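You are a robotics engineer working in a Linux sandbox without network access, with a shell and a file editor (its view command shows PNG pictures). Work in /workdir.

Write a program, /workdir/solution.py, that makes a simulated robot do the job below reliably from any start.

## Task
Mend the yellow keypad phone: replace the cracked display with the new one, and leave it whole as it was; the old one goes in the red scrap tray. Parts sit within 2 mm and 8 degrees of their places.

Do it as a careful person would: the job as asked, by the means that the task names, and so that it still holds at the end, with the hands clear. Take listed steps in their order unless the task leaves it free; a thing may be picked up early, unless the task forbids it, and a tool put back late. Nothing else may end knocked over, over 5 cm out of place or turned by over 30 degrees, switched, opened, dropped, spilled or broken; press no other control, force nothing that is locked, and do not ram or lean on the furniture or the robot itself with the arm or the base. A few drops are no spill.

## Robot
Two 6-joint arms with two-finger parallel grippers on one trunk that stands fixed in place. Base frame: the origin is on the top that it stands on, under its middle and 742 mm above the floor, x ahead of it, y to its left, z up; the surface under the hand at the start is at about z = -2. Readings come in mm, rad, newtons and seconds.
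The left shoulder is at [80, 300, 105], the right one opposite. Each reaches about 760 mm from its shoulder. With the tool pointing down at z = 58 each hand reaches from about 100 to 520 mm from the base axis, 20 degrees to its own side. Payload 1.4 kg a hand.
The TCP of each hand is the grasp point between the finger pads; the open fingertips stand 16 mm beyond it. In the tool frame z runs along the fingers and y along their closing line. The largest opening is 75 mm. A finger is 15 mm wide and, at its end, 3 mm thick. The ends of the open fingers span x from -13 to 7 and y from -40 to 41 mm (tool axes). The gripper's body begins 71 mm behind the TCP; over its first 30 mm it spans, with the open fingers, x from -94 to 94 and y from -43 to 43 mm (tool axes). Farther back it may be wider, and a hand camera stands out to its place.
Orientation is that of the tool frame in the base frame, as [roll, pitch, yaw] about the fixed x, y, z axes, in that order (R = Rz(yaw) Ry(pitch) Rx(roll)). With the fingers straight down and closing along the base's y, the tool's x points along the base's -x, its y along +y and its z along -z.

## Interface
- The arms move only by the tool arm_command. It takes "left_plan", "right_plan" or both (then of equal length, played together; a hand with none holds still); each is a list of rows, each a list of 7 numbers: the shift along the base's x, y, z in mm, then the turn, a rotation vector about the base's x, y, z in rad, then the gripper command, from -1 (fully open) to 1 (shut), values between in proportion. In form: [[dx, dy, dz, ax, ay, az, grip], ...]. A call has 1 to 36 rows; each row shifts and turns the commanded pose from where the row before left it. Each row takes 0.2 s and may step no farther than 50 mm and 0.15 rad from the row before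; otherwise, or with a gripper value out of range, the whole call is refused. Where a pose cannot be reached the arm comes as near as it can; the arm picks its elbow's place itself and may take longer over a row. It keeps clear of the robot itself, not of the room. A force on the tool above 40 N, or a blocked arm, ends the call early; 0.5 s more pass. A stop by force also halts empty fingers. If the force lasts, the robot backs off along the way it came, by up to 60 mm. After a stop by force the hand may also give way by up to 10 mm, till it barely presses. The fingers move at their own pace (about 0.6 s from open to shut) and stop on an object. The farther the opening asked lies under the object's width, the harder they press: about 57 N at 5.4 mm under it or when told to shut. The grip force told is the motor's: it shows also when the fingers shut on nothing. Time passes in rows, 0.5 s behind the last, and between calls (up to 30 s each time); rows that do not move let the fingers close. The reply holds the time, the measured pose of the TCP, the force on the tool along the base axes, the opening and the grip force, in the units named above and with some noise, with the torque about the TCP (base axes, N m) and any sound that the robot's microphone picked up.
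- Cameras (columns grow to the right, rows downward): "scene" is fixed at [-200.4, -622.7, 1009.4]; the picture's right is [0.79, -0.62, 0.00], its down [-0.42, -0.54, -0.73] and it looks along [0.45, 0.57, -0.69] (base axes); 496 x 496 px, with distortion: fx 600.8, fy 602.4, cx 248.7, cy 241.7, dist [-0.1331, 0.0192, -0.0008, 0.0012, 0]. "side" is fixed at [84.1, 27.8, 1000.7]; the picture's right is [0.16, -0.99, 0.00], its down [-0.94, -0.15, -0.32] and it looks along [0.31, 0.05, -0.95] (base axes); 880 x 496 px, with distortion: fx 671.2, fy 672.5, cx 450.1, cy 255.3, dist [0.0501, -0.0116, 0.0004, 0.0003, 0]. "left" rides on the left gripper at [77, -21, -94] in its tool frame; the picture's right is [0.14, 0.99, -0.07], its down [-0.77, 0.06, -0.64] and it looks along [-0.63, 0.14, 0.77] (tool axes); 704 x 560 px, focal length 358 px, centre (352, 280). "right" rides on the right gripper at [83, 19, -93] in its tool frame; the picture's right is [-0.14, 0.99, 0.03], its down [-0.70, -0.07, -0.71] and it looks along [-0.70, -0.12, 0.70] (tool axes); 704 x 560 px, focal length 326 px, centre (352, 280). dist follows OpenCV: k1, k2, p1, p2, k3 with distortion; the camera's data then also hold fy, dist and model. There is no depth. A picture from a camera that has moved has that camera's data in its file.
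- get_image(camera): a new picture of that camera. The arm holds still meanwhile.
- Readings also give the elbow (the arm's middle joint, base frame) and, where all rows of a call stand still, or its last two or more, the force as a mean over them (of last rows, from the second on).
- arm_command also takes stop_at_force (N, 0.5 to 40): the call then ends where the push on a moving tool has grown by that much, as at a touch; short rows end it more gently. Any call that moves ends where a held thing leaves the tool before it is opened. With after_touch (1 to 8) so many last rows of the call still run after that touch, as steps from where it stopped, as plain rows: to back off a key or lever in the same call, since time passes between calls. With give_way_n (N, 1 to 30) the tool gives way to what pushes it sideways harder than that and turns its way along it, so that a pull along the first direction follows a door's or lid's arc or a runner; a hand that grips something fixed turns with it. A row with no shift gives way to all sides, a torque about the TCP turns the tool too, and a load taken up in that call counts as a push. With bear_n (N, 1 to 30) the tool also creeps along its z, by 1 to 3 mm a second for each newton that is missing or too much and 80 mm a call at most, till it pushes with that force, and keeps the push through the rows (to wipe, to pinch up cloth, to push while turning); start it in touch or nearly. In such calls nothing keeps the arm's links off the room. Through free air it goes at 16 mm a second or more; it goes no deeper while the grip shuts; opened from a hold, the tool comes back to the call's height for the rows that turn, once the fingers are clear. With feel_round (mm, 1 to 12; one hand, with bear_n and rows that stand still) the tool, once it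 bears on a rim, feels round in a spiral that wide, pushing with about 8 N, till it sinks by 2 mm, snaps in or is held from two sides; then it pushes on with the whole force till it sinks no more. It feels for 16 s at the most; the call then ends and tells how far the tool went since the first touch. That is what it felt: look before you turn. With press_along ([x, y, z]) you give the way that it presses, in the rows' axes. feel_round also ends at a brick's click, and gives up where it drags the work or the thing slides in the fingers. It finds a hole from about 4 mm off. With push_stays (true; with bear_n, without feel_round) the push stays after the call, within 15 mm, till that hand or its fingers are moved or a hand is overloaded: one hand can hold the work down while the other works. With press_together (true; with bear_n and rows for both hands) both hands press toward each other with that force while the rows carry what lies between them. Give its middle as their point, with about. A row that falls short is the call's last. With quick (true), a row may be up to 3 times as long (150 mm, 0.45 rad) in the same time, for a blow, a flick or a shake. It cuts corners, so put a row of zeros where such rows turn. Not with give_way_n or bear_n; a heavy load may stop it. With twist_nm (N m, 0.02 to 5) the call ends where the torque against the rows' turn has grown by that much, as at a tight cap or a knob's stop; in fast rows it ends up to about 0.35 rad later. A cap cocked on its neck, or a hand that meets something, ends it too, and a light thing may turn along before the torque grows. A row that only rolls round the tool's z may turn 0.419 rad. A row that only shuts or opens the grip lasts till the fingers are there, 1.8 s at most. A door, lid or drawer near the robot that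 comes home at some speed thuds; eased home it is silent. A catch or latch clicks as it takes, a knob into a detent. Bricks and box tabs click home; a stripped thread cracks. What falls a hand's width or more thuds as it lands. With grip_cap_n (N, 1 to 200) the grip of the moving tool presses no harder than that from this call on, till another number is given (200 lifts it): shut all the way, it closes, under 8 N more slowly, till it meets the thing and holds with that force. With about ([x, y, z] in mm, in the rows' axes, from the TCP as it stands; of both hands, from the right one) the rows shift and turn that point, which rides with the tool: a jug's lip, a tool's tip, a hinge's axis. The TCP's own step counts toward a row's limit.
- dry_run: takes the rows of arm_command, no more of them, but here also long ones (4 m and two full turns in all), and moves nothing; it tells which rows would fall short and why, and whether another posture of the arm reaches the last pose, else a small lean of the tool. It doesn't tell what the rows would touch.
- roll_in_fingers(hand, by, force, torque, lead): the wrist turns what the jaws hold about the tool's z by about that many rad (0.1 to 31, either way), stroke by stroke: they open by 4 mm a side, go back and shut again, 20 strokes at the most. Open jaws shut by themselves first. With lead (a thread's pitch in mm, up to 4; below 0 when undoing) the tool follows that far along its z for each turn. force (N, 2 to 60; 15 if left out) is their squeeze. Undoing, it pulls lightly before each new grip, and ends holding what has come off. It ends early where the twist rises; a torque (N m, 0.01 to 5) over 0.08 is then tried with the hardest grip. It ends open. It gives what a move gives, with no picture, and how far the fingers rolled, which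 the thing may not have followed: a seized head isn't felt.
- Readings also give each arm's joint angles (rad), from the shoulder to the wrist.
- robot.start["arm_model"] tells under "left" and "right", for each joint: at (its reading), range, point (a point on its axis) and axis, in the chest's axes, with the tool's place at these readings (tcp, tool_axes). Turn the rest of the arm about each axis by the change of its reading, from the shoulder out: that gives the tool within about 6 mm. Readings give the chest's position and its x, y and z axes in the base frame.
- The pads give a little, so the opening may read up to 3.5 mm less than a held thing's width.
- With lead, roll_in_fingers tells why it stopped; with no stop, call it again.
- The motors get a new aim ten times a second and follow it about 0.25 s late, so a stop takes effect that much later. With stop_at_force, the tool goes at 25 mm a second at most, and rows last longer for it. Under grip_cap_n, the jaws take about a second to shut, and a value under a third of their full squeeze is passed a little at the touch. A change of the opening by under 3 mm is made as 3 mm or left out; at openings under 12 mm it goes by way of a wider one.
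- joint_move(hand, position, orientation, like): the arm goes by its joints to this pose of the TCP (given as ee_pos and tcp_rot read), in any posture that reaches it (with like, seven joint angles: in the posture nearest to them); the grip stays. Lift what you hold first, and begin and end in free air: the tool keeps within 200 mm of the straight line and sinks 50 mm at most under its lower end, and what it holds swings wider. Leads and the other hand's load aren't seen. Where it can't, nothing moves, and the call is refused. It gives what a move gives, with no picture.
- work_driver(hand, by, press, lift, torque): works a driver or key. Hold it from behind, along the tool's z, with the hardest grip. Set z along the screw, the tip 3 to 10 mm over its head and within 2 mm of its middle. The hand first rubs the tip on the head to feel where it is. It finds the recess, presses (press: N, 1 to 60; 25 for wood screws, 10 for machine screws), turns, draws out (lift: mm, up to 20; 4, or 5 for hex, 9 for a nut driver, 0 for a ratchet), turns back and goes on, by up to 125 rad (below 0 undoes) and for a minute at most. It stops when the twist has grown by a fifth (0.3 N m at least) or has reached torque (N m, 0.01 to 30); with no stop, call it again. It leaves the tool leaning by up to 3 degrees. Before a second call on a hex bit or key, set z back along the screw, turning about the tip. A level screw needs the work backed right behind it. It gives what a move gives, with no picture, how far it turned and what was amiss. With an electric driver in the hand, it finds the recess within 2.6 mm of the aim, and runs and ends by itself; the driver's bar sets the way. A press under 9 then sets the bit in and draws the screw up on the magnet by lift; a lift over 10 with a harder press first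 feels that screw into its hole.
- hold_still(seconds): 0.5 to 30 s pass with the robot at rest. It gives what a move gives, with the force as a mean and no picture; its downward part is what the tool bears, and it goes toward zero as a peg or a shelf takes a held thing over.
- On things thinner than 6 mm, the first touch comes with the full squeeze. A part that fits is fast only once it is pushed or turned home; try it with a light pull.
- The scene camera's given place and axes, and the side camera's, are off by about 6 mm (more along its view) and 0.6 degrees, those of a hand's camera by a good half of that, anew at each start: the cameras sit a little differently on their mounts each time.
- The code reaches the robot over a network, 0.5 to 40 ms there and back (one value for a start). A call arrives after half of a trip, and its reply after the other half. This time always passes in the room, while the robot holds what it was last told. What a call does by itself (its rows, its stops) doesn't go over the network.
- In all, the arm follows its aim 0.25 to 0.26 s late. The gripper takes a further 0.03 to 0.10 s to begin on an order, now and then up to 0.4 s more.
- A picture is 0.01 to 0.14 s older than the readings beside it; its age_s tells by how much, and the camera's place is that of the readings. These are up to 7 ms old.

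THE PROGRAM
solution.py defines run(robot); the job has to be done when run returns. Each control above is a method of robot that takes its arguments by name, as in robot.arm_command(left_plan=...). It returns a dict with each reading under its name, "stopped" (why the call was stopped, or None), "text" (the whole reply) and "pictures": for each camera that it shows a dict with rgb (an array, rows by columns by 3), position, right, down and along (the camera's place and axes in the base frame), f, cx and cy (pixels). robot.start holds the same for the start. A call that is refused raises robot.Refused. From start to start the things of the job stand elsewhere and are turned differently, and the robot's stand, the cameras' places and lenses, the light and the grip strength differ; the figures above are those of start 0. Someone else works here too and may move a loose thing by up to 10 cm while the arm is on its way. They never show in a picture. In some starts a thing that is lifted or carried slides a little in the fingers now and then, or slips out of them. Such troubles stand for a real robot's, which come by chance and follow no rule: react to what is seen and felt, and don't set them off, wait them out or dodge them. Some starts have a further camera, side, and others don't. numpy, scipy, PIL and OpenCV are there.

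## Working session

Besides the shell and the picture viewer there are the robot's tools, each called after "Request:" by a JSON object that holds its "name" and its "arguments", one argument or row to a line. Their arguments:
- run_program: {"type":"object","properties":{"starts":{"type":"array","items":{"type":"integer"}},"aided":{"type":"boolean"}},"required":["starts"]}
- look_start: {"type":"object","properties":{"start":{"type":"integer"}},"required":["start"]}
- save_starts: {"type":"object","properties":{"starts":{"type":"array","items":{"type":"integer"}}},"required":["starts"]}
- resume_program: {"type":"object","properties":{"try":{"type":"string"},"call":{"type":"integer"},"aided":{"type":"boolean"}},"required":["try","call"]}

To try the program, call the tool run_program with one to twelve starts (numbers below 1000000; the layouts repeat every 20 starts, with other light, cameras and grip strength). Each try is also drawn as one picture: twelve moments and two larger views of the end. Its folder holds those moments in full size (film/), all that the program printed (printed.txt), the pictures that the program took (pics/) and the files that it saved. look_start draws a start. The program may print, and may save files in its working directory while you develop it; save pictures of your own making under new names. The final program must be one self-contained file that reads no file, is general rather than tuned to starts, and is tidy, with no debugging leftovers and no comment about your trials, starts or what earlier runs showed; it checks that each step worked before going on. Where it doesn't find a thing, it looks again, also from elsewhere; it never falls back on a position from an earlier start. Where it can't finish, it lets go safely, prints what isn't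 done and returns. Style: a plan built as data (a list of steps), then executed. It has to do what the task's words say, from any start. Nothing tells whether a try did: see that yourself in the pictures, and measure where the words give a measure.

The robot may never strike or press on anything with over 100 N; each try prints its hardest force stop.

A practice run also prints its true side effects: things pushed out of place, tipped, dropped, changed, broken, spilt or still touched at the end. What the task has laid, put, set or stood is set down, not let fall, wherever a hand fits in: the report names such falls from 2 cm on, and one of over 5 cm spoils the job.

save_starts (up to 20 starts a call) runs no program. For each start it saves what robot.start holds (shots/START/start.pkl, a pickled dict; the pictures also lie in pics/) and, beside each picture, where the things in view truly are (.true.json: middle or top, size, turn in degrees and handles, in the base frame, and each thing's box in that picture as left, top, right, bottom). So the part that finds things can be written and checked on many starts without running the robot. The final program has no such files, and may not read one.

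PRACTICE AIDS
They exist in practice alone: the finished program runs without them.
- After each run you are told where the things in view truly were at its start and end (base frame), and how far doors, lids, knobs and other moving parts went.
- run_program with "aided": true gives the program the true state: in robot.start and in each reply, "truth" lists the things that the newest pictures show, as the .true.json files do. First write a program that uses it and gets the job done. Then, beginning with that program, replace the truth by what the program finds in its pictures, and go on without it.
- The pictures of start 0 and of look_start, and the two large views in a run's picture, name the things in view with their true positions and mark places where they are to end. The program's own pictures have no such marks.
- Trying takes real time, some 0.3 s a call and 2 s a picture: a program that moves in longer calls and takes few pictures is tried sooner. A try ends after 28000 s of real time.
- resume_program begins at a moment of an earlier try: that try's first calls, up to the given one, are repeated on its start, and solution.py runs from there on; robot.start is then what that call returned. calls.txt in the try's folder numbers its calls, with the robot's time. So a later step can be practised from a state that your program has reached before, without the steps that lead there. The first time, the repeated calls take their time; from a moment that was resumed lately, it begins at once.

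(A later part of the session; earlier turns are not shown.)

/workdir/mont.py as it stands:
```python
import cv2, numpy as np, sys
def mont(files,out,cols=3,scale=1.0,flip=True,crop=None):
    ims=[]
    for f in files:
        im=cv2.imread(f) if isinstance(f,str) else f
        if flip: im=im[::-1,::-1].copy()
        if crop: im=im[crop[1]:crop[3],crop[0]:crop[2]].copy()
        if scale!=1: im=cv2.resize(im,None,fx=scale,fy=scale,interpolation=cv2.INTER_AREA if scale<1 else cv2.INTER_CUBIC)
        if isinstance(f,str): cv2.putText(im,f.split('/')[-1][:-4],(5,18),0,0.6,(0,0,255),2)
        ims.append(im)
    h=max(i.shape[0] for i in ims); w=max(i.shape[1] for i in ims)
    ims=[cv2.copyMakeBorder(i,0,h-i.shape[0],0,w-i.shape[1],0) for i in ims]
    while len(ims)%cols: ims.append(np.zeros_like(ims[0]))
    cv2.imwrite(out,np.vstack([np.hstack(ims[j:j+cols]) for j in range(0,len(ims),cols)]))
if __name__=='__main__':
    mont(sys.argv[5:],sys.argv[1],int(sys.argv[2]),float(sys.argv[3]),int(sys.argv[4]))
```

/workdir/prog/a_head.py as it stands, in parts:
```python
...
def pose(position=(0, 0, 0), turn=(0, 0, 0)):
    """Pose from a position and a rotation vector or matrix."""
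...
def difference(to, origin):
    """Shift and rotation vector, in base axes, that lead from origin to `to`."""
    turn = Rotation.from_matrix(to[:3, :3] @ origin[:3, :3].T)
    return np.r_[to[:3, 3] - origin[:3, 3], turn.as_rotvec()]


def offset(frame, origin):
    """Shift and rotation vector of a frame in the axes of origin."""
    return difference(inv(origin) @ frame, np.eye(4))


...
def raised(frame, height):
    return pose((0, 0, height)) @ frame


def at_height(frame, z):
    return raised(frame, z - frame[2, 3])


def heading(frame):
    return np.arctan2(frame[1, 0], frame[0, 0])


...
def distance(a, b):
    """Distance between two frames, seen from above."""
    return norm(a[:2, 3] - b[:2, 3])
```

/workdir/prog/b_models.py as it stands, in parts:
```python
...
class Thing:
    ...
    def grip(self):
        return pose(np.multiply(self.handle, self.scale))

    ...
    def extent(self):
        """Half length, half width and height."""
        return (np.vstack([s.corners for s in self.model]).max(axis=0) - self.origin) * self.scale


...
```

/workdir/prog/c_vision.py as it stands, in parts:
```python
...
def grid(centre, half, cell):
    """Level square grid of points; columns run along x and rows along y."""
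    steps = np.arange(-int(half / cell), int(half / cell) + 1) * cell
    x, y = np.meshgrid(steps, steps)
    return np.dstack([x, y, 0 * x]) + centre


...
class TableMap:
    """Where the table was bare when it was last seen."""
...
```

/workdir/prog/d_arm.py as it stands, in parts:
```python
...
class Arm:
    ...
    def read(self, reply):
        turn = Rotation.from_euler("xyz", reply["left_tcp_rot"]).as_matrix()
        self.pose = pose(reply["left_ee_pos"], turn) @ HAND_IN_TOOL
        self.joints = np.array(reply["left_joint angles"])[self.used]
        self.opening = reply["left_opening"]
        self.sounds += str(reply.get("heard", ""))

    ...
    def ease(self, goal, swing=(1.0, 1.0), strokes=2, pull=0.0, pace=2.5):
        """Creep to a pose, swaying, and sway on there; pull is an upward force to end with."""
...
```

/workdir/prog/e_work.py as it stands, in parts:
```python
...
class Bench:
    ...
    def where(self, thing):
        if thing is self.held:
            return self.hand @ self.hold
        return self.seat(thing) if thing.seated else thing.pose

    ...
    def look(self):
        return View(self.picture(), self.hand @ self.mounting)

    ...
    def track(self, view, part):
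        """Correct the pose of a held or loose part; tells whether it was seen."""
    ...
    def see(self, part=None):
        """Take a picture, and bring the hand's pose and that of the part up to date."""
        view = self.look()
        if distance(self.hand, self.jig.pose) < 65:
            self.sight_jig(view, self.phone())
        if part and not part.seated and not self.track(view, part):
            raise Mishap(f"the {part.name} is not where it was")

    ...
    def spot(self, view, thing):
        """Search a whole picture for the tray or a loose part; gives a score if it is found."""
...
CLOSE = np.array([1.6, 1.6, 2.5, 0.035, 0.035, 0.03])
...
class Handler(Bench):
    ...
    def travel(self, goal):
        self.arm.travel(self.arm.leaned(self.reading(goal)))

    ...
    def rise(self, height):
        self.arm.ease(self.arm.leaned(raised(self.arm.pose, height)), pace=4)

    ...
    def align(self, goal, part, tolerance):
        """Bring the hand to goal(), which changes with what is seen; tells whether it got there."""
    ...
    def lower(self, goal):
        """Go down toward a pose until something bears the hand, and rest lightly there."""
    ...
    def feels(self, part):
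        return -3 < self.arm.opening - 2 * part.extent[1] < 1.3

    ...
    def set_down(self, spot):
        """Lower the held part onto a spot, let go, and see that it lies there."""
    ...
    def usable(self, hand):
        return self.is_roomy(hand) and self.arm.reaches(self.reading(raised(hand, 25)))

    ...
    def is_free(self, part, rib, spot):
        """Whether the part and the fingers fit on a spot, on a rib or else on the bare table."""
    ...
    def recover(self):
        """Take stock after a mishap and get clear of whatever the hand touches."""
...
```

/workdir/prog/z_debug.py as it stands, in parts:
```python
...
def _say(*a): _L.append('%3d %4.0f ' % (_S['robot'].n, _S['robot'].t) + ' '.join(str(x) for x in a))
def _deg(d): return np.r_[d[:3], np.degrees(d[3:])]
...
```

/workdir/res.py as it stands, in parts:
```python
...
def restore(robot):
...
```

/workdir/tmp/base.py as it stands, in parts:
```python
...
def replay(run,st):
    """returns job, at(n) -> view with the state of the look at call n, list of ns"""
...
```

```bash
cd /workdir && cat res.py exp/e5.py build.sh exp.sh lg.sh pv.py tmp/base.py; ls exp runs
```

```text
# res.py run start call [exp]: build solution.py that goes on from that call with the job's state restored
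import sys,base64,zlib,re
exec(open('tmp/base.py').read())
run_,st,call=map(int,sys.argv[1:4]); L=load(run_,st); start=L[0][2]
tool=lambda r: pose(r['left_ee_pos'],Rotation.from_euler('xyz',r['left_tcp_rot']).as_matrix())
cmd=tool(start); i=0; g=-1; bare=None
for n,k,r in L[1:]:
    if n=='note':
        if 'things' in k: state=k
        if 'bare' in k: bare=k['bare']
        continue
    if i==call: break
    i+=1
    if n=='arm_command':
        for row in k['left_plan']: cmd=shifted(cmd,np.array(row[:6])); g=row[6]
        if r['stopped']: cmd=tool(r)
step=0; sag=np.zeros(6)
for l in open(glob.glob(f'runs/{run_:03d}_start{st}')[0]+'/debug.txt'):
    w=l.split()
    if not w[0].isdigit() or int(w[0])>call: break
    if w[2]=='==': step=[n for n,p in enumerate(PLAN) if p[0]==w[3] and (len(w)==4 or p[1]==' '.join(w[4:]))][0]
    if ' sag ' in l: sag=np.array(re.findall(r'-?[\d.]+(?:e-?\d+)?',l.split('sag')[1]),float)/1000
blob=base64.b64encode(zlib.compress(pickle.dumps(dict(state=state,bare=bare,cmd=cmd,g=g,step=step,sag=sag,start={k:start[k] for k in ('arm_model','chest position')})))).decode()
src=''.join(open(f).read() for f in sorted(glob.glob('prog/[a-e]_*.py')))+open('exp/common.py').read()+'''
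def restore(robot):
    import base64, zlib, pickle
    D = pickle.loads(zlib.decompress(base64.b64decode(%r))); k = D['state']
    robot.start = {**robot.start, **D['start']}; robot.log[0][2].update(D['start'])
    j = Job(robot); j.bias = k['bias']; j.mounting = k['mounting']; j.hold = k['hold']
    for t in [j.jig, j.tray, *j.parts.values()]: t.pose, t.seated, t.fallen, t.scale = k['things'][t.name]
    j.held = j.parts.get(k['held']); j.ribs = [Thing('rib', RIB, pose=q) for q in k['ribs']]
    if k.get('mat') is not None: j.mat = k['mat']
    j.table = TableMap.__new__(TableMap); j.table.points = grid(j.jig.pose[:3, 3], 330, 3.0); j.table.bare = D['bare']; j.table.update = lambda *a: None
    j.arm.commanded = D['cmd'] @ HAND_IN_TOOL; j.arm.width = (1 - D['g']) * FULL_OPENING / 2; j.arm.sag = D['sag']
    return j, D['step']
def run(robot):
    j, step = restore(robot)
    for verb, name in PLAN[step:]:
        if not attempt(j, verb + ' ' + name, lambda: getattr(j, verb)(j.parts.get(name))): return
    print('done')
''' % blob
if len(sys.argv)>4: src+=open(f'exp/{sys.argv[4]}.py').read()
open('solution.py','w').write(src+open('prog/z_debug.py').read()); print(PLAN[step],state['held'],state['n'])
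def run(robot):
    j, _ = restore(robot); a = j.arm; b = j.parts['board']; W = 2 * b.extent[1]
    j.ribs.sort(key=lambda r: distance(r.pose, j.hand)); rib = j.ribs[0].pose
    j.set_down(pose((310, 440, j.jig.pose[2, 3]), j.jig.pose[:3, :3]))
    for lean, press, mode, sway in [(0, 2, 22, 1), (0, 2, 22, 0), (0, 2, 6, 0), (0, 2, 'pos', 0), (0, 10, 22, 0), (0, 10, 'pos', 0), (0, 10, 57, 0), (-12, 4, 22, 0), (-12, 4, 'pos', 0), (12, 4, 22, 0), (12, 4, 'pos', 0), (-30, 4, 12, 0)]:
        a.grip(W + 6); G = pose(turn=(0, np.radians(lean), 0))
        try:
            j.travel(b.pose @ raised(G, 14)); j.align(lambda: b.pose @ raised(G, 10), b, EXACT); j.lower(b.pose @ G); a.ease(a.goal, pull=-press)
            if mode == 'pos': a.grip(W + 2); a.grip(W - 1.3)
            else: a.grip(0, mode)
            w0 = a.opening; j.see(b); o = _deg(offset(j.hand, b.pose)); top = raised(a.pose, 7); a.goal = a.pose; ok = 'lift'
            try:
                (a.ease(top, pace=3) if sway else a.travel(top, pace=1.5)); ok = 'sway' if j.feels(b) else ok
                a.ease(top, strokes=6); ok = 'HOLDS' if j.feels(b) else ok
            except Mishap: pass
            _say('CYCLE', lean, press, mode, sway, round(w0 - W, 1), o, ok)
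            if ok == 'HOLDS': a.ease(raised(top, -7))
            a.grip(W + 6); j.rise(10)
        except Mishap as e: _say('CYCLE', lean, press, mode, e); j.recover()
#!/bin/sh
cd /workdir; cat prog/[a-e]_*.py > solution.py
[ "$1" = final ] || cat prog/z_debug.py >> solution.py
python -c "import ast;ast.parse(open('solution.py').read())"
#!/bin/sh
cd /workdir; cat prog/[a-e]_*.py exp/common.py exp/$1.py prog/z_debug.py > solution.py; python -c "import ast;ast.parse(open('solution.py').read())"
#!/bin/sh
# lg.sh run start from to [pattern to drop]
f=$(ls -d runs/$(printf %03d $1)_start$2)/debug.txt
awk -v a=$3 -v b=$4 '$1>=a && $1<=b' $f | grep -v "${5:-XXXX}" | sed -e 's/  */ /g' -e 's/\[ /[/g' -e 's/ \]/]/g' | cut -c1-190
# pv.py scale cols run:start:n ... [crop=x0,y0,x1,y1] [g=gamma]
import sys; from dev import *
a=sys.argv[1:]; opt=dict(x.split('=') for x in a if '=' in x); a=[x for x in a if '=' not in x]; ims=[]; C={}
crop=tuple(map(int,opt['crop'].split(','))) if 'crop' in opt else (0,0,704,560)
for x in a[2:]:
    run,st,n=map(int,x.split(':')); L=C.setdefault((run,st),None) or load(run,st); C[run,st]=L; i=0; f=None
    for nm,k,r in L[1:]:
        if nm=='note': continue
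        i+=1
        if 'left' in r.get('pictures',{}) and (i<=n or f is None): f=r['pictures']['left']['file']
    im=cv2.imread(f)[::-1,::-1][crop[1]:crop[3],crop[0]:crop[2]]; im=(255*(im/255.)**float(opt.get('g',.75))).astype(np.uint8)
    im=cv2.resize(im,None,fx=float(a[0]),fy=float(a[0]),interpolation=cv2.INTER_AREA if float(a[0])<1 else cv2.INTER_CUBIC); cv2.putText(im,x,(4,14),0,.45,(0,0,255),1); ims.append(im)
mont(ims,'tmp/m.png',int(a[1]),flip=False)
from dev import *
import time
exec(''.join(open(f).read() for f in sorted(glob.glob('/workdir/prog/[a-e]_*.py'))))
np.set_printoptions(precision=2,suppress=True,linewidth=200)
dg=lambda d:np.r_[d[:3],np.degrees(d[3:])]
class R_:
    def get_image(s,camera): return dict(pictures=dict(left=s.pic))
MM=pickle.load(open('/workdir/tmp/mounts2.pkl','rb'))[1]; JJ=pickle.load(open('/workdir/tmp/jig3.pkl','rb'))
def job23(st):
    S=shots(23,st); T={o['tag']:o for o in S}; rb=R_(); rb.start=S[0]['start']; rb.pic=S[0]['pic']; j=Job(rb)
    def at(tag): rb.pic=T[tag]['pic']; j.arm.read(T[tag]['r']); return j.look()
    j.mounting=inv(MM[st]@HAND_IN_TOOL)
    j.jig.pose=JJ[st][1]
    for x in [j.jig,*j.parts.values()]: x.scale=JJ[st][2]
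    j.sight_jig(at('near'))
    return j,at,start_of(st)[1]
def replay(run,st):
    """returns job, at(n) -> view with the state of the look at call n, list of ns"""
    L=load(run,st); rb=R_(); rb.start=L[0][2]; looks={}; r=L[0][2]
    for i,(n,k,x) in enumerate(L):
        if 'left_ee_pos' in x: r=x
        if n=='note' and k['tag']=='look': looks[k['n']]=(k,L[i-1][2]['pictures']['left'],r)
    rb.pic=L[1][2]['pictures']['left']; j=Job(rb); j.log=L
    def at(n):
        k,p,r=looks[n]; p=dict(p); p['rgb']=rgb(p); rb.pic=p; j.arm.read(r); j.bias=k['bias'].copy(); j.mounting=k['mounting']; j.hold=k['hold']
        for t in [j.jig,j.tray,*j.parts.values()]: t.pose,t.seated,t.fallen,t.scale=k['things'].get(t.name) or (k['things']['phone'] if t.name=='jig' else (None,True,False,j.jig.scale))
        j.held=j.parts.get(k['held']); j.ribs=[Thing('rib',RIB,pose=q) for q in k['ribs']]
        v=j.look(); v.rgb=p['rgb']; return v
    return j,at,sorted(looks)
def overlay(v,scene,s=2,pad=20,gamma=.7,box=None):
    line=outline(v,scene); off,q=edges_nearby(line,4); good=((abs(off)<1)&(q>.3)).any(1); uv=line.pixels
    x0,y0,x1,y1=box or (max(0,int(uv[:,0].min())-pad),max(0,int(uv[:,1].min())-pad),min(v.size[0],int(uv[:,0].max())+pad),min(v.size[1],int(uv[:,1].max())+pad))
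    c=cv2.resize(v.rgb[y0:y1,x0:x1,::-1],None,fx=s,fy=s,interpolation=cv2.INTER_CUBIC); c=(255*(c/255.)**gamma).astype(np.uint8)
    for p,g in zip(uv,good): cv2.circle(c,tuple(np.round(((p-(x0,y0)+.5)*s-.5)*16).astype(int)),18,(0,255,0) if g else (0,0,255),-1,cv2.LINE_AA,4)
    return c
def plan(v,F,k,z,xr,yr,s=7,gamma=.6):
    """rectified view of plane z (nominal jig coords) of frame F (jig-like origin); x up, y left"""
    xs=np.arange(xr[1],xr[0],-1/s); ys=np.arange(yr[1],yr[0],-1/s); Y,X=np.meshgrid(ys,xs)
    u=v.project(apply(F,np.dstack([X,Y,0*X+z])*k))[0].astype(np.float32)
    im=cv2.remap(v.rgb[:,:,::-1].copy(),u,None,cv2.INTER_CUBIC); im=(255*(im/255.)**gamma).astype(np.uint8)
    for x in range(int(np.ceil(xr[0]/10))*10,int(xr[1]),10):
        cv2.putText(im,str(x),(0,int((xr[1]-x)*s)+4),0,.4,(0,0,255))
        for y in range(int(np.ceil(yr[0]/10))*10,int(yr[1]),10): cv2.drawMarker(im,(int((yr[1]-y)*s),int((xr[1]-x)*s)),(0,0,255),cv2.MARKER_CROSS,5)
    return im
exp:
common.py
e1.py
e2.py
e3.py
e4.py
e5.py

runs:
002_start0
003_start0
004_start0
005_start0
005_start1
005_start2
006_start0
006_start1
007_start0
008_start0
009_start0
010_start0
011_start0
012_start0
013_start0
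014_start0
015_start0
016_start0
017_start0
018_start0
019_start0
020_start0
021_start0
022_start0
023_start0
023_start1
023_start12
023_start14
023_start15
023_start3
023_start4
023_start6
023_start8
023_start9
024_start12
024_start17
024_start3
025_start6
026_start0
026_start1
027_start10
027_start2
027_start3
027_start4
027_start6
027_start7
027_start8
027_start9
028_start1
028_start9
029_start10
030_start1
030_start12
030_start15
030_start3
030_start4
030_start9
031_start4
032_start4
032_start6
032_start9
033_start4
033_start6
033_start9
034_start1
034_start12
034_start4
034_start9
035_start1
035_start9
036_start1
036_start6
037_start12
037_start13
037_start3
037_start5
038_start13
039_start5
```

```bash
cd /workdir && ls runs/037_start13 runs/037_start13/film; cat exp/common.py; python pv.py 0.8 2 37:13:323 37:13:400 37:3:295 37:5:225
```

```text
runs/037_start13:
calls.txt
debug.txt
film
film.png
log.pkl
pics
printed.txt
solution.py

runs/037_start13/film:
00_0s.png
01_39s.png
02_66s.png
03_101s.png
04_135s.png
05_191s.png
06_242s.png
07_337s.png
08_422s.png
09_591s.png
10_694s.png
11_786s.png

def wrench(j, rest, w, strokes=2, swing=1.0):
    a = j.arm; q = a.inverse(rest); dq = a.forward(q)[1].T @ np.asarray(w, float) / STIFFNESS
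    sw = np.outer(swing * (-1.) ** np.arange(strokes), SWAY * a.friction(rest))
    a.sounds = ''; a.goal = rest; a.play([*np.repeat(q + dq + sw, 2, axis=0), q + dq])
    r = j.robot.log[-1][2]
    return np.r_[r['left_contact_force'], r['left_wrist_torque']]
def truth(j):
    T = {}
    for cam in ('left',):
        T.update({t['name']: t for t in j.robot.get_image(camera=cam).get('truth', []) if 'centre' in t})
    return {k.split()[-2 if 'module' in k else -1]: round(T[k]['centre'][2], 1) for k in T if k in ('keypad phone front', 'yellow phone cover', 'antenna module', 'speaker module', 'long circuit board', 'battery cradle', 'blue phone battery')}
```

View /workdir/tmp/m.png

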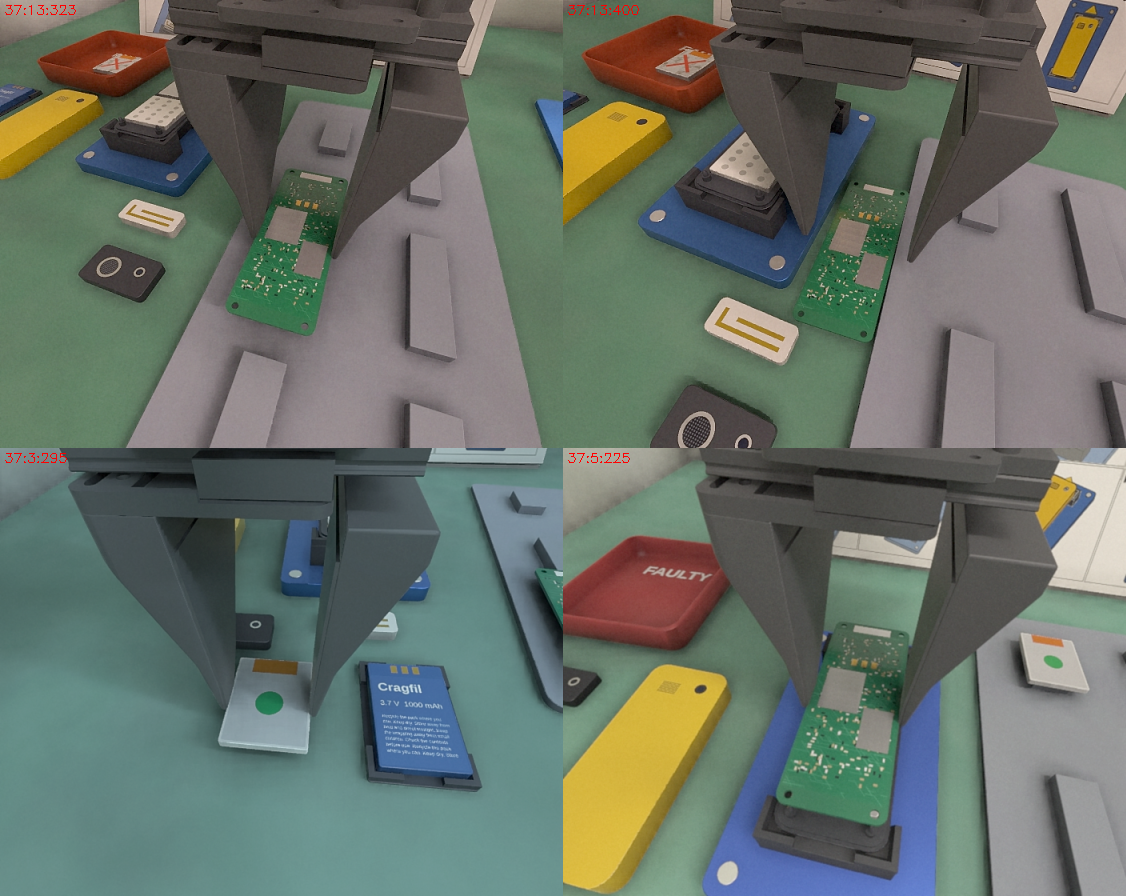

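```bash
cd /workdir && cat > tmp/t.py <<'E'
exec(open('tmp/base.py').read())
j,at,ns=replay(37,5)
v=at([n for n in ns if n<=225][-1])
bare=[k['bare'] for n,k,r in j.log if n=='note' and 'bare' in k][0]
j.table=TableMap.__new__(TableMap); j.table.points=grid(j.jig.pose[:3,3],330,3.0); j.table.bare=bare
b=j.parts['board']
pl=[j.jig.pose@pose((x,y,0)) for x in range(-210,31,10) for y in range(-130,191,10)]
pl.sort(key=j.effort); c=0
for s in pl:
    if j.is_free(b,None,s) and j.usable(s):
        print(s[:3,3],offset(s,j.jig.pose)[:2],distance(s,j.arm.base)); c+=1
        if c>8: break
print(np.degrees(heading(j.jig.pose)),j.jig.pose[:3,3],[r.pose[:3,3] for r in j.ribs])
E
python - < tmp/t.py
```

```text
-4.264663231750181 [354.36 164.74  -6.46] [array([240.49,  64.37,   4.54]), array([318.9 ,  58.74,   4.54]), array([234.49,  -1.63,   4.54]), array([313.69,  -8.83,   4.54]), array([400.5 , -14.46,   4.54])]
```

```bash
cd /workdir && for s in 3 12 13; do grep -n "==" runs/037_start$s/debug.txt | awk '{printf "%s ", $0}' | sed 's/  */ /g' | cut -c1-700; echo; done; cat > tmp/t.py <<'E'
exec(open('tmp/base.py').read())
for st in (3,12,13):
  j,at,ns=replay(37,st)
  N=[k['n'] for n,k,r in j.log if n=='note' and k.get('held')=='board']; print(st,N)
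  v=at(N[0])
  bare=[k['bare'] for n,k,r in j.log if n=='note' and 'bare' in k][0]
  j.table=TableMap.__new__(TableMap); j.table.points=grid(j.jig.pose[:3,3],330,3.0); j.table.bare=bare
  b=j.parts['board']
  pl=[j.jig.pose@pose((x,y,0)) for x in range(-210,31,10) for y in range(-130,191,10)]
  pl.sort(key=j.effort); c=0
  for s in pl:
    if j.is_free(b,None,s) and j.usable(s):
        print(s[:3,3],offset(s,j.jig.pose)[:2],distance(s,j.arm.base)); c+=1
        if c>2: break
E
python - < tmp/t.py
```

```text
1: 1 0 == calibrate 7: 10 8 == measure 27: 32 45 == survey 52: 45 77 == park cover 79: 91 149 == park antenna 109:126 212 == park speaker 136:153 267 == park cradle 165:201 371 == park board 192:226 424 == scrap cracked display 221:252 473 == lay_in new display 264:295 568 == lay_in new display 279:307 599 == lay_in new display 291:317 623 == lay_in new display 303:327 647 == lay_in new display 315:337 671 == lay_in new display 327:347 695 == lay_in new display 

1: 1 0 == calibrate 7: 10 8 == measure 26: 32 49 == survey 50: 44 80 == park cover 77: 97 163 == park antenna 106:145 256 == park speaker 133:190 347 == park cradle 150:215 393 == park cradle 177:248 467 == park board 203:274 525 == scrap cracked display 232:305 592 == lay_in new display 291:374 751 == mount board 318:402 809 == snap_on cradle 349:434 873 == snap_on speaker 386:477 964 == snap_on speaker 426:533 1058 == snap_on speaker 466:593 1165 == snap_on speaker 485:621 1216 == snap_on speaker 525:687 1354 == snap_on speaker 546:706 1388 == snap_on speaker 

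1: 1 0 == calibrate 7: 10 8 == measure 26: 30 40 == survey 49: 42 69 == park cover 76: 88 142 == park antenna 103:126 212 == park speaker 130:165 284 == park cradle 157:201 354 == park board 182:224 406 == scrap cracked display 209:249 455 == lay_in new display 243:305 595 == mount board 263:323 630 == mount board 279:337 664 == mount board 297:351 699 == mount board 309:361 721 == mount board 321:371 743 == mount board 333:381 765 == mount board 

3 [215, 217]
12 [262, 265, 388, 391, 396, 399]
[372.77 283.42  -9.26] [-20. 180.] 313.31763073173954
[362.8  284.16  -9.26] [-30. 180.] 303.31993604702245
[352.82 284.91  -9.26] [-40. 180.] 293.3223985306763
13 [214, 216, 319]
```

```bash
cd /workdir && ./lg.sh 37 12 258 275; grep -n "spot scrap" runs/037_start12/debug.txt | head -3;  python - <<'E'
import re
s=open('exp/e5.py').read()
s=s.replace("pose((310, 440, j.jig.pose[2, 3])","pose((352, 282, j.jig.pose[2, 3])")
s=s.replace("ok = 'HOLDS' if j.feels(b) else ok","j.held = b; j.hold = inv(hand0) @ b.pose; P0 = b.pose; seen = j.track(j.look(), b); up = j.where(b)[2, 3] - P0[2, 3]; j.held = None; b.pose = P0; ok = 'HOLDS' if j.feels(b) and seen and up > 4 else ok + ' %s %.1f' % (seen, up)")
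s=s.replace("top = raised(a.pose, 7);","hand0 = j.hand; top = raised(a.pose, 7);")
open('exp/e5.py','w').write(s)
E
cat exp/e5.py; python res.py 37 12 266 e5
```

```text
258 490 see [0.95] hand-part [-1.96 0.76 -1.84 -0.04 -0.07 -0.06]
259 492 grip 0 38.9
260 492 see [0.94] hand-part [-2.01 0.19 -1.83 0.27 -0.04 -0.08]
260 492 lift board
262 495 see [0.99, 0.9] hold [-1.73 0.11 -1.96 -0.01 -0.09 -0.1] seat [-1.21 1.34 10.38 -0.17 0.31 -0.19]
262 495 place rib [-120. -168.]
263 497 travel [376. 103. 33.] 4 [-0.73 0.89 -0.84 -0.04 0.13 -0.06]
264 501 travel [231. -7. 33.] 4 [-2.18 -0.61 0.02 -0.13 0.43 -0.39]
265 501 ribs [(0.58, 246.0, -56.0, 2)]
265 501 set_down
266 503 travel [243. -57. 33.] 4 [-1.6 -2.02 0.23 -0.01 0.34 -0.13]
267 504 travel [243. -57. 20.] 4 [-2.95 0.29 -1.81 0.37 0.56 -0.2]
269 512 settle [0.3 -0.21 0.68 0.03 0. -0.13] sag [1.92 0.46 -11.22 1.24 -1.79 -1.07]
271 521 lowered [-0. 0.32 1.78 0.12 0.02 -0.13]
271 521 release
272 522 grip 51.5 51.8
274 525 see [0.94] hand-part [-0.33 -0.15 9.47 -0.18 0.03 0.01]
274 525 == scrap cracked display
274 525 grasp cracked display
275 526 grip 38.9 38.9
29: 34   52   spot scrap tray 0.72  [492.26 227.8   -5.26   0.     0.   -13.28]
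33: 36   57   spot scrap tray 0.65  [500.77 232.59  -5.26   0.     0.   -13.28]
37: 38   63   spot scrap tray 0.0  
def run(robot):
    j, _ = restore(robot); a = j.arm; b = j.parts['board']; W = 2 * b.extent[1]
    j.ribs.sort(key=lambda r: distance(r.pose, j.hand)); rib = j.ribs[0].pose
    j.set_down(pose((352, 282, j.jig.pose[2, 3]), j.jig.pose[:3, :3]))
    for lean, press, mode, sway in [(0, 2, 22, 1), (0, 2, 22, 0), (0, 2, 6, 0), (0, 2, 'pos', 0), (0, 10, 22, 0), (0, 10, 'pos', 0), (0, 10, 57, 0), (-12, 4, 22, 0), (-12, 4, 'pos', 0), (12, 4, 22, 0), (12, 4, 'pos', 0), (-30, 4, 12, 0)]:
        a.grip(W + 6); G = pose(turn=(0, np.radians(lean), 0))
        try:
            j.travel(b.pose @ raised(G, 14)); j.align(lambda: b.pose @ raised(G, 10), b, EXACT); j.lower(b.pose @ G); a.ease(a.goal, pull=-press)
            if mode == 'pos': a.grip(W + 2); a.grip(W - 1.3)
            else: a.grip(0, mode)
            w0 = a.opening; j.see(b); o = _deg(offset(j.hand, b.pose)); hand0 = j.hand; top = raised(a.pose, 7); a.goal = a.pose; ok = 'lift'
            try:
                (a.ease(top, pace=3) if sway else a.travel(top, pace=1.5)); ok = 'sway' if j.feels(b) else ok
                a.ease(top, strokes=6); j.held = b; j.hold = inv(hand0) @ b.pose; P0 = b.pose; seen = j.track(j.look(), b); up = j.where(b)[2, 3] - P0[2, 3]; j.held = None; b.pose = P0; ok = 'HOLDS' if j.feels(b) and seen and up > 4 else ok + ' %s %.1f' % (seen, up)
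            except Mishap: pass
            _say('CYCLE', lean, press, mode, sway, round(w0 - W, 1), o, ok)
            if ok == 'HOLDS': a.ease(raised(top, -7))
            a.grip(W + 6); j.rise(10)
        except Mishap as e: _say('CYCLE', lean, press, mode, e); j.recover()
('park', 'board') board 265
```

```bash
cd /workdir && python res.py 37 12 262 e5
```

```text
('park', 'board') board 262
```

Request:
{"name": "resume_program", "arguments": {
  "try": "037_start12",
  "call": 262
}}

```text
start 12: the program ran to its end; ended at 964 s after 216 calls; force stops 1, the hardest at 40 N; side effects: none; picture: runs/040_start12/film.png
truly, at the start (base frame, mm): new display middle [448.0, -46.0, 3.0], turned -90.0 degrees; keypad phone front middle [381.0, 110.0, 19.0], turned -95.0 degrees; yellow phone cover middle [381.0, 110.0, 23.0], turned -95.0 degrees; red scrap tray top [489.0, 235.0, -5.0], turned -100.0 degrees; large shield middle [413.0, -268.0, 3.0], turned -95.0 degrees; small main board middle [408.0, -340.0, 3.0], turned -95.0 degrees; sim reader middle [345.0, -260.0, 3.0], turned -95.0 degrees; blue parts mat middle [354.0, -284.0, -4.0], turned -95.0 degrees; phone earpiece middle [473.0, -316.0, 3.0], turned -95.0 degrees; small shield middle [418.0, -217.0, 3.0], turned -95.0 degrees; front camera middle [477.0, -269.0, 3.0], turned -95.0 degrees; memory card reader middle [349.0, -213.0, 3.0], turned -95.0 degrees; rear camera middle [469.0, -363.0, 4.0], turned -95.0 degrees; headphone jack middle [481.0, -224.0, 4.0], turned -95.0 degrees; red scrap tray middle [489.0, 235.0, 1.0], turned -100.0 degrees; vibration motor middle [287.0, -256.0, 3.0], turned -95.0 degrees
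truly, at the end (base frame, mm): new display middle [448.0, -46.0, 3.0], turned -90.0 degrees; key mat middle [358.0, 112.0, 18.0], turned -95.0 degrees; long circuit board middle [352.0, 274.0, -9.0], turned -97.0 degrees; blue phone battery middle [248.0, 191.0, -5.0], turned -95.0 degrees; keypad phone front middle [381.0, 110.0, 19.0], turned -95.0 degrees; speaker module middle [271.0, 54.0, -6.0], turned -94.0 degrees; antenna module middle [273.0, 120.0, -6.0], turned -95.0 degrees; battery cradle middle [248.0, 191.0, -7.0], turned -95.0 degrees; yellow phone cover middle [358.0, 210.0, -2.0], turned -95.0 degrees; cracked display middle [401.0, 109.0, 18.0], turned -95.0 degrees; red scrap tray top [489.0, 235.0, -5.0], turned -100.0 degrees; large shield middle [413.0, -268.0, 3.0], turned -95.0 degrees; small main board middle [408.0, -340.0, 3.0], turned -95.0 degrees; sim reader middle [345.0, -260.0, 3.0], turned -95.0 degrees; blue parts mat middle [354.0, -284.0, -4.0], turned -95.0 degrees; phone earpiece middle [473.0, -316.0, 3.0], turned -95.0 degrees
```

```bash
cd /workdir && grep "CYCLE\|HEARD\|MISHAP" runs/040_start12/debug.txt | sed 's/  */ /g' | cut -c1-200; ./lg.sh 40 12 0 45 "settle\|travel"
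```

```text
 22 545 HEARD None stopped in row 3 (left hand): the held thing left the tool; the commanded pose is now the measured one [-0.7, 0.0, 0.8]
 22 545 !! MISHAP the arm stopped (stopped in row 3 (left hand): the held thing left the tool; the commanded pose is now the measured one) 
 22 545 CYCLE 0 2 22 1 -0.6 [ 1.03 0.1 -0.25 -0.01 -0.41 0.31] lift
 39 582 HEARD None stopped in row 3 (left hand): the held thing left the tool; the commanded pose is now the measured one [0.4, 0.7, 0.2]
 39 582 !! MISHAP the arm stopped (stopped in row 3 (left hand): the held thing left the tool; the commanded pose is now the measured one) 
 39 582 CYCLE 0 2 22 0 -0.9 [ 1.44 0.1 -0.25 -0. -0.53 -0.02] lift
 54 612 HEARD None stopped in row 4 (left hand): the held thing left the tool; the commanded pose is now the measured one [1.4, 0.1, -0.8]
 54 612 !! MISHAP the arm stopped (stopped in row 4 (left hand): the held thing left the tool; the commanded pose is now the measured one) 
 54 612 CYCLE 0 2 6 0 -0.4 [-0.17 0.09 -0.31 0.23 -0.29 0.06] lift
 69 640 HEARD None stopped in row 4 (left hand): the held thing left the tool; the commanded pose is now the measured one [-0.7, 0.8, -0.6]
 69 640 !! MISHAP the arm stopped (stopped in row 4 (left hand): the held thing left the tool; the commanded pose is now the measured one) 
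 69 640 CYCLE 0 2 pos 0 -0.4 [ 1.65 0.11 -0.27 0.15 -0.65 0.01] lift
 85 673 CYCLE 0 10 22 0 -0.9 [ 0.68 0.1 -0.53 0.6 -0.77 0.24] HOLDS
104 711 CYCLE 0 10 pos 0 -0.4 [ 1.39 0.11 -0.56 0.54 -0.52 -0.01] HOLDS
119 741 CYCLE 0 10 57 0 -1.1 [ 0.86 0.11 -0.56 0.51 -0.44 -0.07] HOLDS
135 775 HEARD None stopped in row 4 (left hand): the held thing left the tool; the commanded pose is now the measured one [-0.1, 0.5, -0.2]
135 775 !! MISHAP the arm stopped (stopped in row 4 (left hand): the held thing left the tool; the commanded pose is now the measured one) 
135 775 CYCLE -12 4 22 0 -0.9 [ -0.15 0.1 1.1 0.27 -12.34 -0. ] lift
150 803 HEARD None stopped in row 3 (left hand): the force on the tool passed its limit at 40 N (the readings are from after the stop); the commanded pose is now the measured one [-0.7, 0.1, 1.5]
150 803 !! MISHAP the arm stopped (stopped in row 3 (left hand): the force on the tool passed its limit at 40 N (the readings are from after the stop); the commanded pose is now the measured one) 
150 803 CYCLE -12 4 pos 0 -0.4 [ -0.56 0.08 1.07 0.32 -12.19 -0.14] lift
166 838 HEARD None stopped in row 4 (left hand): the held thing left the tool; the commanded pose is now the measured one [-0.5, 0.5, -0.1]
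166 838 !! MISHAP the arm stopped (stopped in row 4 (left hand): the held thing left the tool; the commanded pose is now the measured one) 
166 838 CYCLE 12 4 22 0 -0.9 [ 2.1 0.08 0.78 0.15 11.16 0.13] lift
187 887 HEARD None stopped in row 4 (left hand): the held thing left the tool; the commanded pose is now the measured one [0.5, -0.4, -0.1]
187 887 !! MISHAP the arm stopped (stopped in row 4 (left hand): the held thing left the tool; the commanded pose is now the measured one) 
187 887 CYCLE 12 4 pos 0 -0.4 [ 1.74 0.07 0.79 0.08 11.12 0.19] lift
214 961 HEARD None stopped in row 4 (left hand): the held thing left the tool; the commanded pose is now the measured one [-0.2, -0.9, -0.2]
214 961 !! MISHAP the arm stopped (stopped in row 4 (left hand): the held thing left the tool; the commanded pose is now the measured one) 
214 961 CYCLE -30 4 12 0 -0.6 [ -2.28 0.15 3.09 0.71 -29.57 0.24] lift
 1 0 set_down
 7 515 lowered [1.87 0.41 0.46 0. -0.34 0.03]
 7 515 release
 8 515 grip 51.5 51.8
 10 519 see [0.92, 0.93] hand-part [-1.3 -3.15 9.11 -0.36 -0.64 -0.02]
 11 520 grip 45.5 45.8
 16 532 see [0.94] hand-part [0.11 -0.44 10.17 -0.04 -0.01 -0.02]
 18 540 lowered [0.98 -0.7 -0.13 -0.14 -0.2 -0.03]
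 20 543 grip 0 38.9
 21 543 see [0.89, 0.89] hand-part [1.03 0.1 -0.25 -0.01 -0.41 0.31]
 22 545 HEARD None stopped in row 3 (left hand): the held thing left the tool; the commanded pose is now the measured one [-0.7, 0.0, 0.8]
 22 545 !! MISHAP the arm stopped (stopped in row 3 (left hand): the held thing left the tool; the commanded pose is now the measured one) 
 22 545 CYCLE 0 2 22 1 -0.6 [1.03 0.1 -0.25 -0.01 -0.41 0.31] lift
 23 546 grip 45.5 45.4
 25 550 grip 45.5 45.4
 30 562 see [0.93] hand-part [-0.34 1.93 8.84 0.05 0.01 -0.04]
 33 569 see [0.93] hand-part [-0.37 0.08 9.76 -0.04 -0.02 0.08]
 35 577 lowered [1.68 -0.68 -0.44 -0.12 -0.32 0.07]
 37 580 grip 0 38.6
 38 580 see [0.89, 0.9] hand-part [1.44 0.1 -0.25 -0. -0.53 -0.02]
 39 582 HEARD None stopped in row 3 (left hand): the held thing left the tool; the commanded pose is now the measured one [0.4, 0.7, 0.2]
 39 582 !! MISHAP the arm stopped (stopped in row 3 (left hand): the held thing left the tool; the commanded pose is now the measured one) 
 39 582 CYCLE 0 2 22 0 -0.9 [1.44 0.1 -0.25 -0. -0.53 -0.02] lift
 40 583 grip 45.5 45.4
 42 587 grip 45.5 45.4
```

```bash
cd /workdir && cat > exp/e6.py <<'E'
def run(robot):
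    j, _ = restore(robot); a = j.arm; b = j.parts['board']; W = 2 * b.extent[1]
    j.set_down(pose((352, 285, j.jig.pose[2, 3]), j.jig.pose[:3, :3]))
    for roll, press, rock in [(0, 10, 0), (0, 16, 0), (1, 16, 0), (-1, 16, 0), (2, 22, 0), (-2, 22, 0), (0, 14, 1), (1.5, 14, 1), (-1.5, 14, 1), (3, 14, 1), (-3, 14, 1)]:
        a.grip(W + 6); G = pose(turn=(np.radians(roll), 0, 0)); x = ''
        try:
            j.travel(b.pose @ raised(G, 14)); j.align(lambda: b.pose @ raised(G, 10), b, CLOSE); j.lower(b.pose @ G); rest = at_height(a.goal, a.pose[2, 3])
            if rock:
                m = []
                for s in (-0.05, 0.05):
                    a.ease(rest @ pose(turn=(s, 0, 0)), pull=-8, pace=8); m.append(offset(a.pose, rest))
                r0 = (m[0][3] + m[1][3]) / 2 + (m[0][2] - m[1][2]) / (a.opening + 6); rest = rest @ pose(turn=(r0, 0, 0))
                x = '%s %s -> %.2f' % (_deg(m[0])[1:4], _deg(m[1])[1:4], np.degrees(r0) + roll)
            a.ease(rest, pull=-press, pace=8); a.grip(0, 22)
            w0 = a.opening; j.see(b); o = _deg(offset(j.hand, b.pose)); hand0 = j.hand; top = raised(a.pose, 12); a.goal = a.pose; ok = 'lift'
            try:
                a.ease(top, pace=3); ok = 'sway' if j.feels(b) else ok
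                a.travel(top @ pose((-40, 0, 0))); a.travel(top); a.ease(top, strokes=8); ok = 'HOLDS' if j.feels(b) else ok
            except Mishap: pass
            if ok == 'HOLDS':
                j.held = b; j.hold = inv(hand0) @ b.pose; P0 = b.pose; j.track(j.look(), b); ok += str(_deg(offset(inv(j.hold), pose()))[2:5]); j.held = None; b.pose = P0
            _say('CYCLE', roll, press, x, o[2:5], ok)
            if 'HOLDS' in ok: a.ease(raised(top, -12))
            a.grip(W + 6); j.rise(10)
        except Mishap as e: _say('CYCLE', roll, press, e); j.recover()
    for d, sink in [((-30, 0, 0), 2), ((0, 20, 0), 2), ((30, 0, 0), 6), ((0, -20, 0), 6)]:
        a.grip(16); P0 = b.pose
        j.travel(raised(P0, 14)); j.lower(raised(P0, 1)); s = a.pose
        a.ease(pose(d) @ raised(a.goal, 1 - sink), strokes=4); e = a.pose
        a.goal = a.pose; a.ease(a.pose); j.rise(20); a.grip(W + 12); j.travel(raised(pose(d) @ P0, 20))
        j.track(j.look(), b) or j.spot(j.look(), b)
        _say('CYCLE drag', d, sink, _deg(difference(e, s)), _deg(difference(b.pose, P0)))
E
python res.py 37 12 262 e6
```

```text
('park', 'board') board 262
```

Request:
{"name": "resume_program", "arguments": {
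  "try": "037_start12",
  "call": 262
}}

```text
start 12: the program ran to its end; ended at 1058 s after 248 calls; force stops 0; side effects: none; picture: runs/041_start12/film.png
truly, at the start (base frame, mm): new display middle [448.0, -46.0, 3.0], turned -90.0 degrees; keypad phone front middle [381.0, 110.0, 19.0], turned -95.0 degrees; yellow phone cover middle [381.0, 110.0, 23.0], turned -95.0 degrees; red scrap tray top [489.0, 235.0, -5.0], turned -100.0 degrees; large shield middle [413.0, -268.0, 3.0], turned -95.0 degrees; small main board middle [408.0, -340.0, 3.0], turned -95.0 degrees; sim reader middle [345.0, -260.0, 3.0], turned -95.0 degrees; blue parts mat middle [354.0, -284.0, -4.0], turned -95.0 degrees; phone earpiece middle [473.0, -316.0, 3.0], turned -95.0 degrees; small shield middle [418.0, -217.0, 3.0], turned -95.0 degrees; front camera middle [477.0, -269.0, 3.0], turned -95.0 degrees; memory card reader middle [349.0, -213.0, 3.0], turned -95.0 degrees; rear camera middle [469.0, -363.0, 4.0], turned -95.0 degrees; headphone jack middle [481.0, -224.0, 4.0], turned -95.0 degrees; red scrap tray middle [489.0, 235.0, 1.0], turned -100.0 degrees; vibration motor middle [287.0, -256.0, 3.0], turned -95.0 degrees
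truly, at the end (base frame, mm): new display middle [448.0, -46.0, 3.0], turned -90.0 degrees; key mat middle [358.0, 112.0, 18.0], turned -95.0 degrees; long circuit board middle [351.0, 273.0, -9.0], turned -98.0 degrees; blue phone battery middle [248.0, 191.0, -5.0], turned -95.0 degrees; keypad phone front middle [381.0, 110.0, 19.0], turned -95.0 degrees; speaker module middle [271.0, 54.0, -6.0], turned -94.0 degrees; antenna module middle [273.0, 120.0, -6.0], turned -95.0 degrees; battery cradle middle [248.0, 191.0, -7.0], turned -95.0 degrees; yellow phone cover middle [358.0, 210.0, -2.0], turned -95.0 degrees; cracked display middle [401.0, 109.0, 18.0], turned -95.0 degrees; red scrap tray top [489.0, 235.0, -5.0], turned -100.0 degrees; large shield middle [413.0, -268.0, 3.0], turned -95.0 degrees; small main board middle [408.0, -340.0, 3.0], turned -95.0 degrees; sim reader middle [345.0, -260.0, 3.0], turned -95.0 degrees; blue parts mat middle [354.0, -284.0, -4.0], turned -95.0 degrees; phone earpiece middle [473.0, -316.0, 3.0], turned -95.0 degrees
```

```bash
cd /workdir && grep "CYCLE\|force on" runs/041_start12/debug.txt | sed 's/  */ /g' | cut -c1-200; tail -3 runs/041_start12/debug.txt | cut -c1-200
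```

```text
 23 546 CYCLE 0 10 [-0.59 0.63 -0.49] HOLDS[-0.66 0.41 -0.95]
 40 582 CYCLE 0 16 [-0.48 0.61 -0.85] HOLDS[-0.6 0.48 -1.41]
 57 618 CYCLE 1 16 [-0.5 0.79 -0.54] HOLDS[-0.62 0.55 -1.06]
 76 659 CYCLE -1 16 [-0.5 0.52 -0.64] HOLDS[-0.58 0.36 -1.15]
 93 695 CYCLE 2 22 [-0.48 0.94 -0.73] HOLDS[-0.6 0.67 -1.25]
106 722 CYCLE -2 22 [-0.36 0.04 -0.3 ] lift
127 768 CYCLE 0 14 [ 0.1 0.53 -2.46] [-1.5 -1.06 2.44] -> 1.77 [-0.43 0.92 -0.5 ] HOLDS[-0.55 0.69 -1. ]
148 818 CYCLE 1.5 14 [ 0.01 -0.02 -2.67] [ 0.09 -0.33 2.72] -> 1.86 [-0.41 0.97 -0.64] HOLDS[-0.49 0.74 -1.08]
167 859 CYCLE -1.5 14 [ 0.56 0.58 -2.38] [-0.5 -2.13 2.63] -> 1.63 [-0.52 0.85 -0.43] HOLDS[-0.61 0.58 -0.92]
186 902 CYCLE 3 14 [-0.41 -1.23 -2.86] [-0.62 -0.3 2.51] -> 1.80 [-0.54 0.71 -0.36] HOLDS[-0.63 0.49 -0.78]
205 944 CYCLE -3 14 [ 0.67 0.79 -2.27] [ 0.47 -2.86 3.37] -> 1.61 [-0.62 0.83 -0.18] HOLDS[-0.68 0.58 -0.61]
218 979 CYCLE drag (-30, 0, 0) 2 [-28.01 -0.18 -0.11 0.08 -0.69 -0.22] [-10.15 1.04 1.26 0. 0. -0.18]
228 1005 CYCLE drag (0, 20, 0) 2 [ 0.69 19.26 -0.7 -0.13 -0.34 -0.06] [-1.13 6.06 0.39 0. 0. 0.03]
238 1032 CYCLE drag (30, 0, 0) 6 [24.92 -0.19 -0.79 0.03 0.63 -0.11] [15.49 -0.41 0.14 0. 0. -0.08]
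248 1058 CYCLE drag (0, -20, 0) 6 [ 0.58 -18.18 -0.31 0.43 -0.65 -0.14] [-0.26 -9.84 -0.23 0. 0. 0.11]
246 1056       grip 51.5 51.6
247 1058       travel [350. 260.  12.] 4 [ 1.22  0.02  1.4   0.13 -0.33  0.02]
248 1058 CYCLE drag (0, -20, 0) 6 [  0.58 -18.18  -0.31   0.43  -0.65  -0.14] [-0.26 -9.84 -0.23  0.    0.    0.11]
```

```bash
cd /workdir && cat dev.py | cut -c1-220; ls shots | tr '\n' ' '; ls shots/3/pics
```

```text
import sys,glob,json,os; sys.path[:0]=['/workdir/src','/workdir']
import numpy as np, pickle, cv2
from plot import *
from mont import mont
np.set_printoptions(precision=3,suppress=True,linewidth=200)
def load(run,start='*'):
    d=glob.glob(f'/workdir/runs/{run:03d}_start{start}')[0]
    L=pickle.load(open(d+'/log.pkl','rb'))
    files={c:sorted(glob.glob(f'{d}/pics/*_{c}.png'),key=lambda f:int(os.path.basename(f).split('_')[0])) for c in ('left','right','scene','side')}
    for n,k,r in L:
        for c,p in r.get('pictures',{}).items():
            p['file']=files[c].pop(0) if files[c] else None
    return L
def rgb(p): return cv2.imread(p['file'])[:,:,::-1].copy()
def zoom(im,box,s,gamma=1.0,step=20,flip=False):
    """im rgb; box x0,y0,x1,y1; ticks in picture coordinates"""
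    x0,y0,x1,y1=box
    c=cv2.resize(im[y0:y1,x0:x1,::-1],None,fx=s,fy=s,interpolation=cv2.INTER_CUBIC)
    c=(255*(c/255.)**gamma).astype(np.uint8)
    for x in range(-(-x0//step)*step,x1,step):
        cv2.putText(c,str(x),(int((x-x0+.5)*s)-12,12),0,.4,(0,0,255))
        for y in range(-(-y0//step)*step,y1,step):
            cv2.drawMarker(c,(int((x-x0+.5)*s),int((y-y0+.5)*s)),(0,0,255),cv2.MARKER_CROSS,5)
    for y in range(-(-y0//step)*step,y1,step): cv2.putText(c,str(y),(0,int((y-y0+.5)*s)+4),0,.4,(0,0,255))
    return c
def draw(view,Es,box=None,s=2,gamma=.75):
    if box is None:
        uv=np.vstack([E['uv'] for E in Es]); box=(max(0,int(uv[:,0].min())-15),max(0,int(uv[:,1].min())-15),min(view.w,int(uv[:,0].max())+15),min(view.h,int(uv[:,1].max())+15))
    x0,y0,x1,y1=box
    c=cv2.resize(view.rgb[y0:y1,x0:x1,::-1],None,fx=s,fy=s,interpolation=cv2.INTER_CUBIC); c=(255*(c/255.)**gamma).astype(np.uint8)
    for E in Es:
        if 'r' in E: P=E['at']-E['r'][:,None]*E['n']; good=(abs(E['r'])<1)&(E['q']>.3)
        else: P=E['uv']; good=np.ones(len(P),bool)
        for p,g in zip(P,good): cv2.circle(c,tuple(np.round(((p-(x0,y0)+.5)*s-.5)*16).astype(int)),20,(0,255,0) if g else (0,0,255),-1,cv2.LINE_AA,4)
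    return c
def starts(run): return sorted(int(d.split('start')[1]) for d in glob.glob(f'/workdir/runs/{run:03d}_start*'))
def shots(run,start='*'):
    """list of dicts: tag, pic (with rgb), r (last readings), truth, note"""
    L=load(run,start); out=[]; r=L[0][2]
    for i,(n,k,x) in enumerate(L):
        if 'left_ee_pos' in x: r=x
        if 'left' in x.get('pictures',{}) and x['pictures']['left']['file']:
            p=x['pictures']['left']; p['rgb']=rgb(p)
            note=L[i+1][1] if i+1<len(L) and L[i+1][0]=='note' else {}
            out.append(dict(tag=note.get('tag','start' if i==0 else ''),pic=p,r=r,truth={t['name']:t for t in x.get('truth',[]) if 'centre' in t},note=note,i=i,start=L[0][2]))
    return out
def start_of(n):
    s=pickle.load(open(f'/workdir/shots/{n}/start.pkl','rb')); th={}
    for f in glob.glob(f'/workdir/shots/{n}/pics/*.true.json'):
        j=json.load(open(f))
        for t in (j if isinstance(j,list) else j['things']):
            if 'centre' in t: th[t['name']]=t
    return s,th
0 1 10 11 12 13 14 15 16 17 18 19 2 3 4 5 6 7 8 9 000_left.json
000_left.png
000_left.true.json
000_right.json
000_right.png
000_right.true.json
000_scene.json
000_scene.png
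000_scene.true.json
000_side.json
000_side.png
000_side.true.json
```

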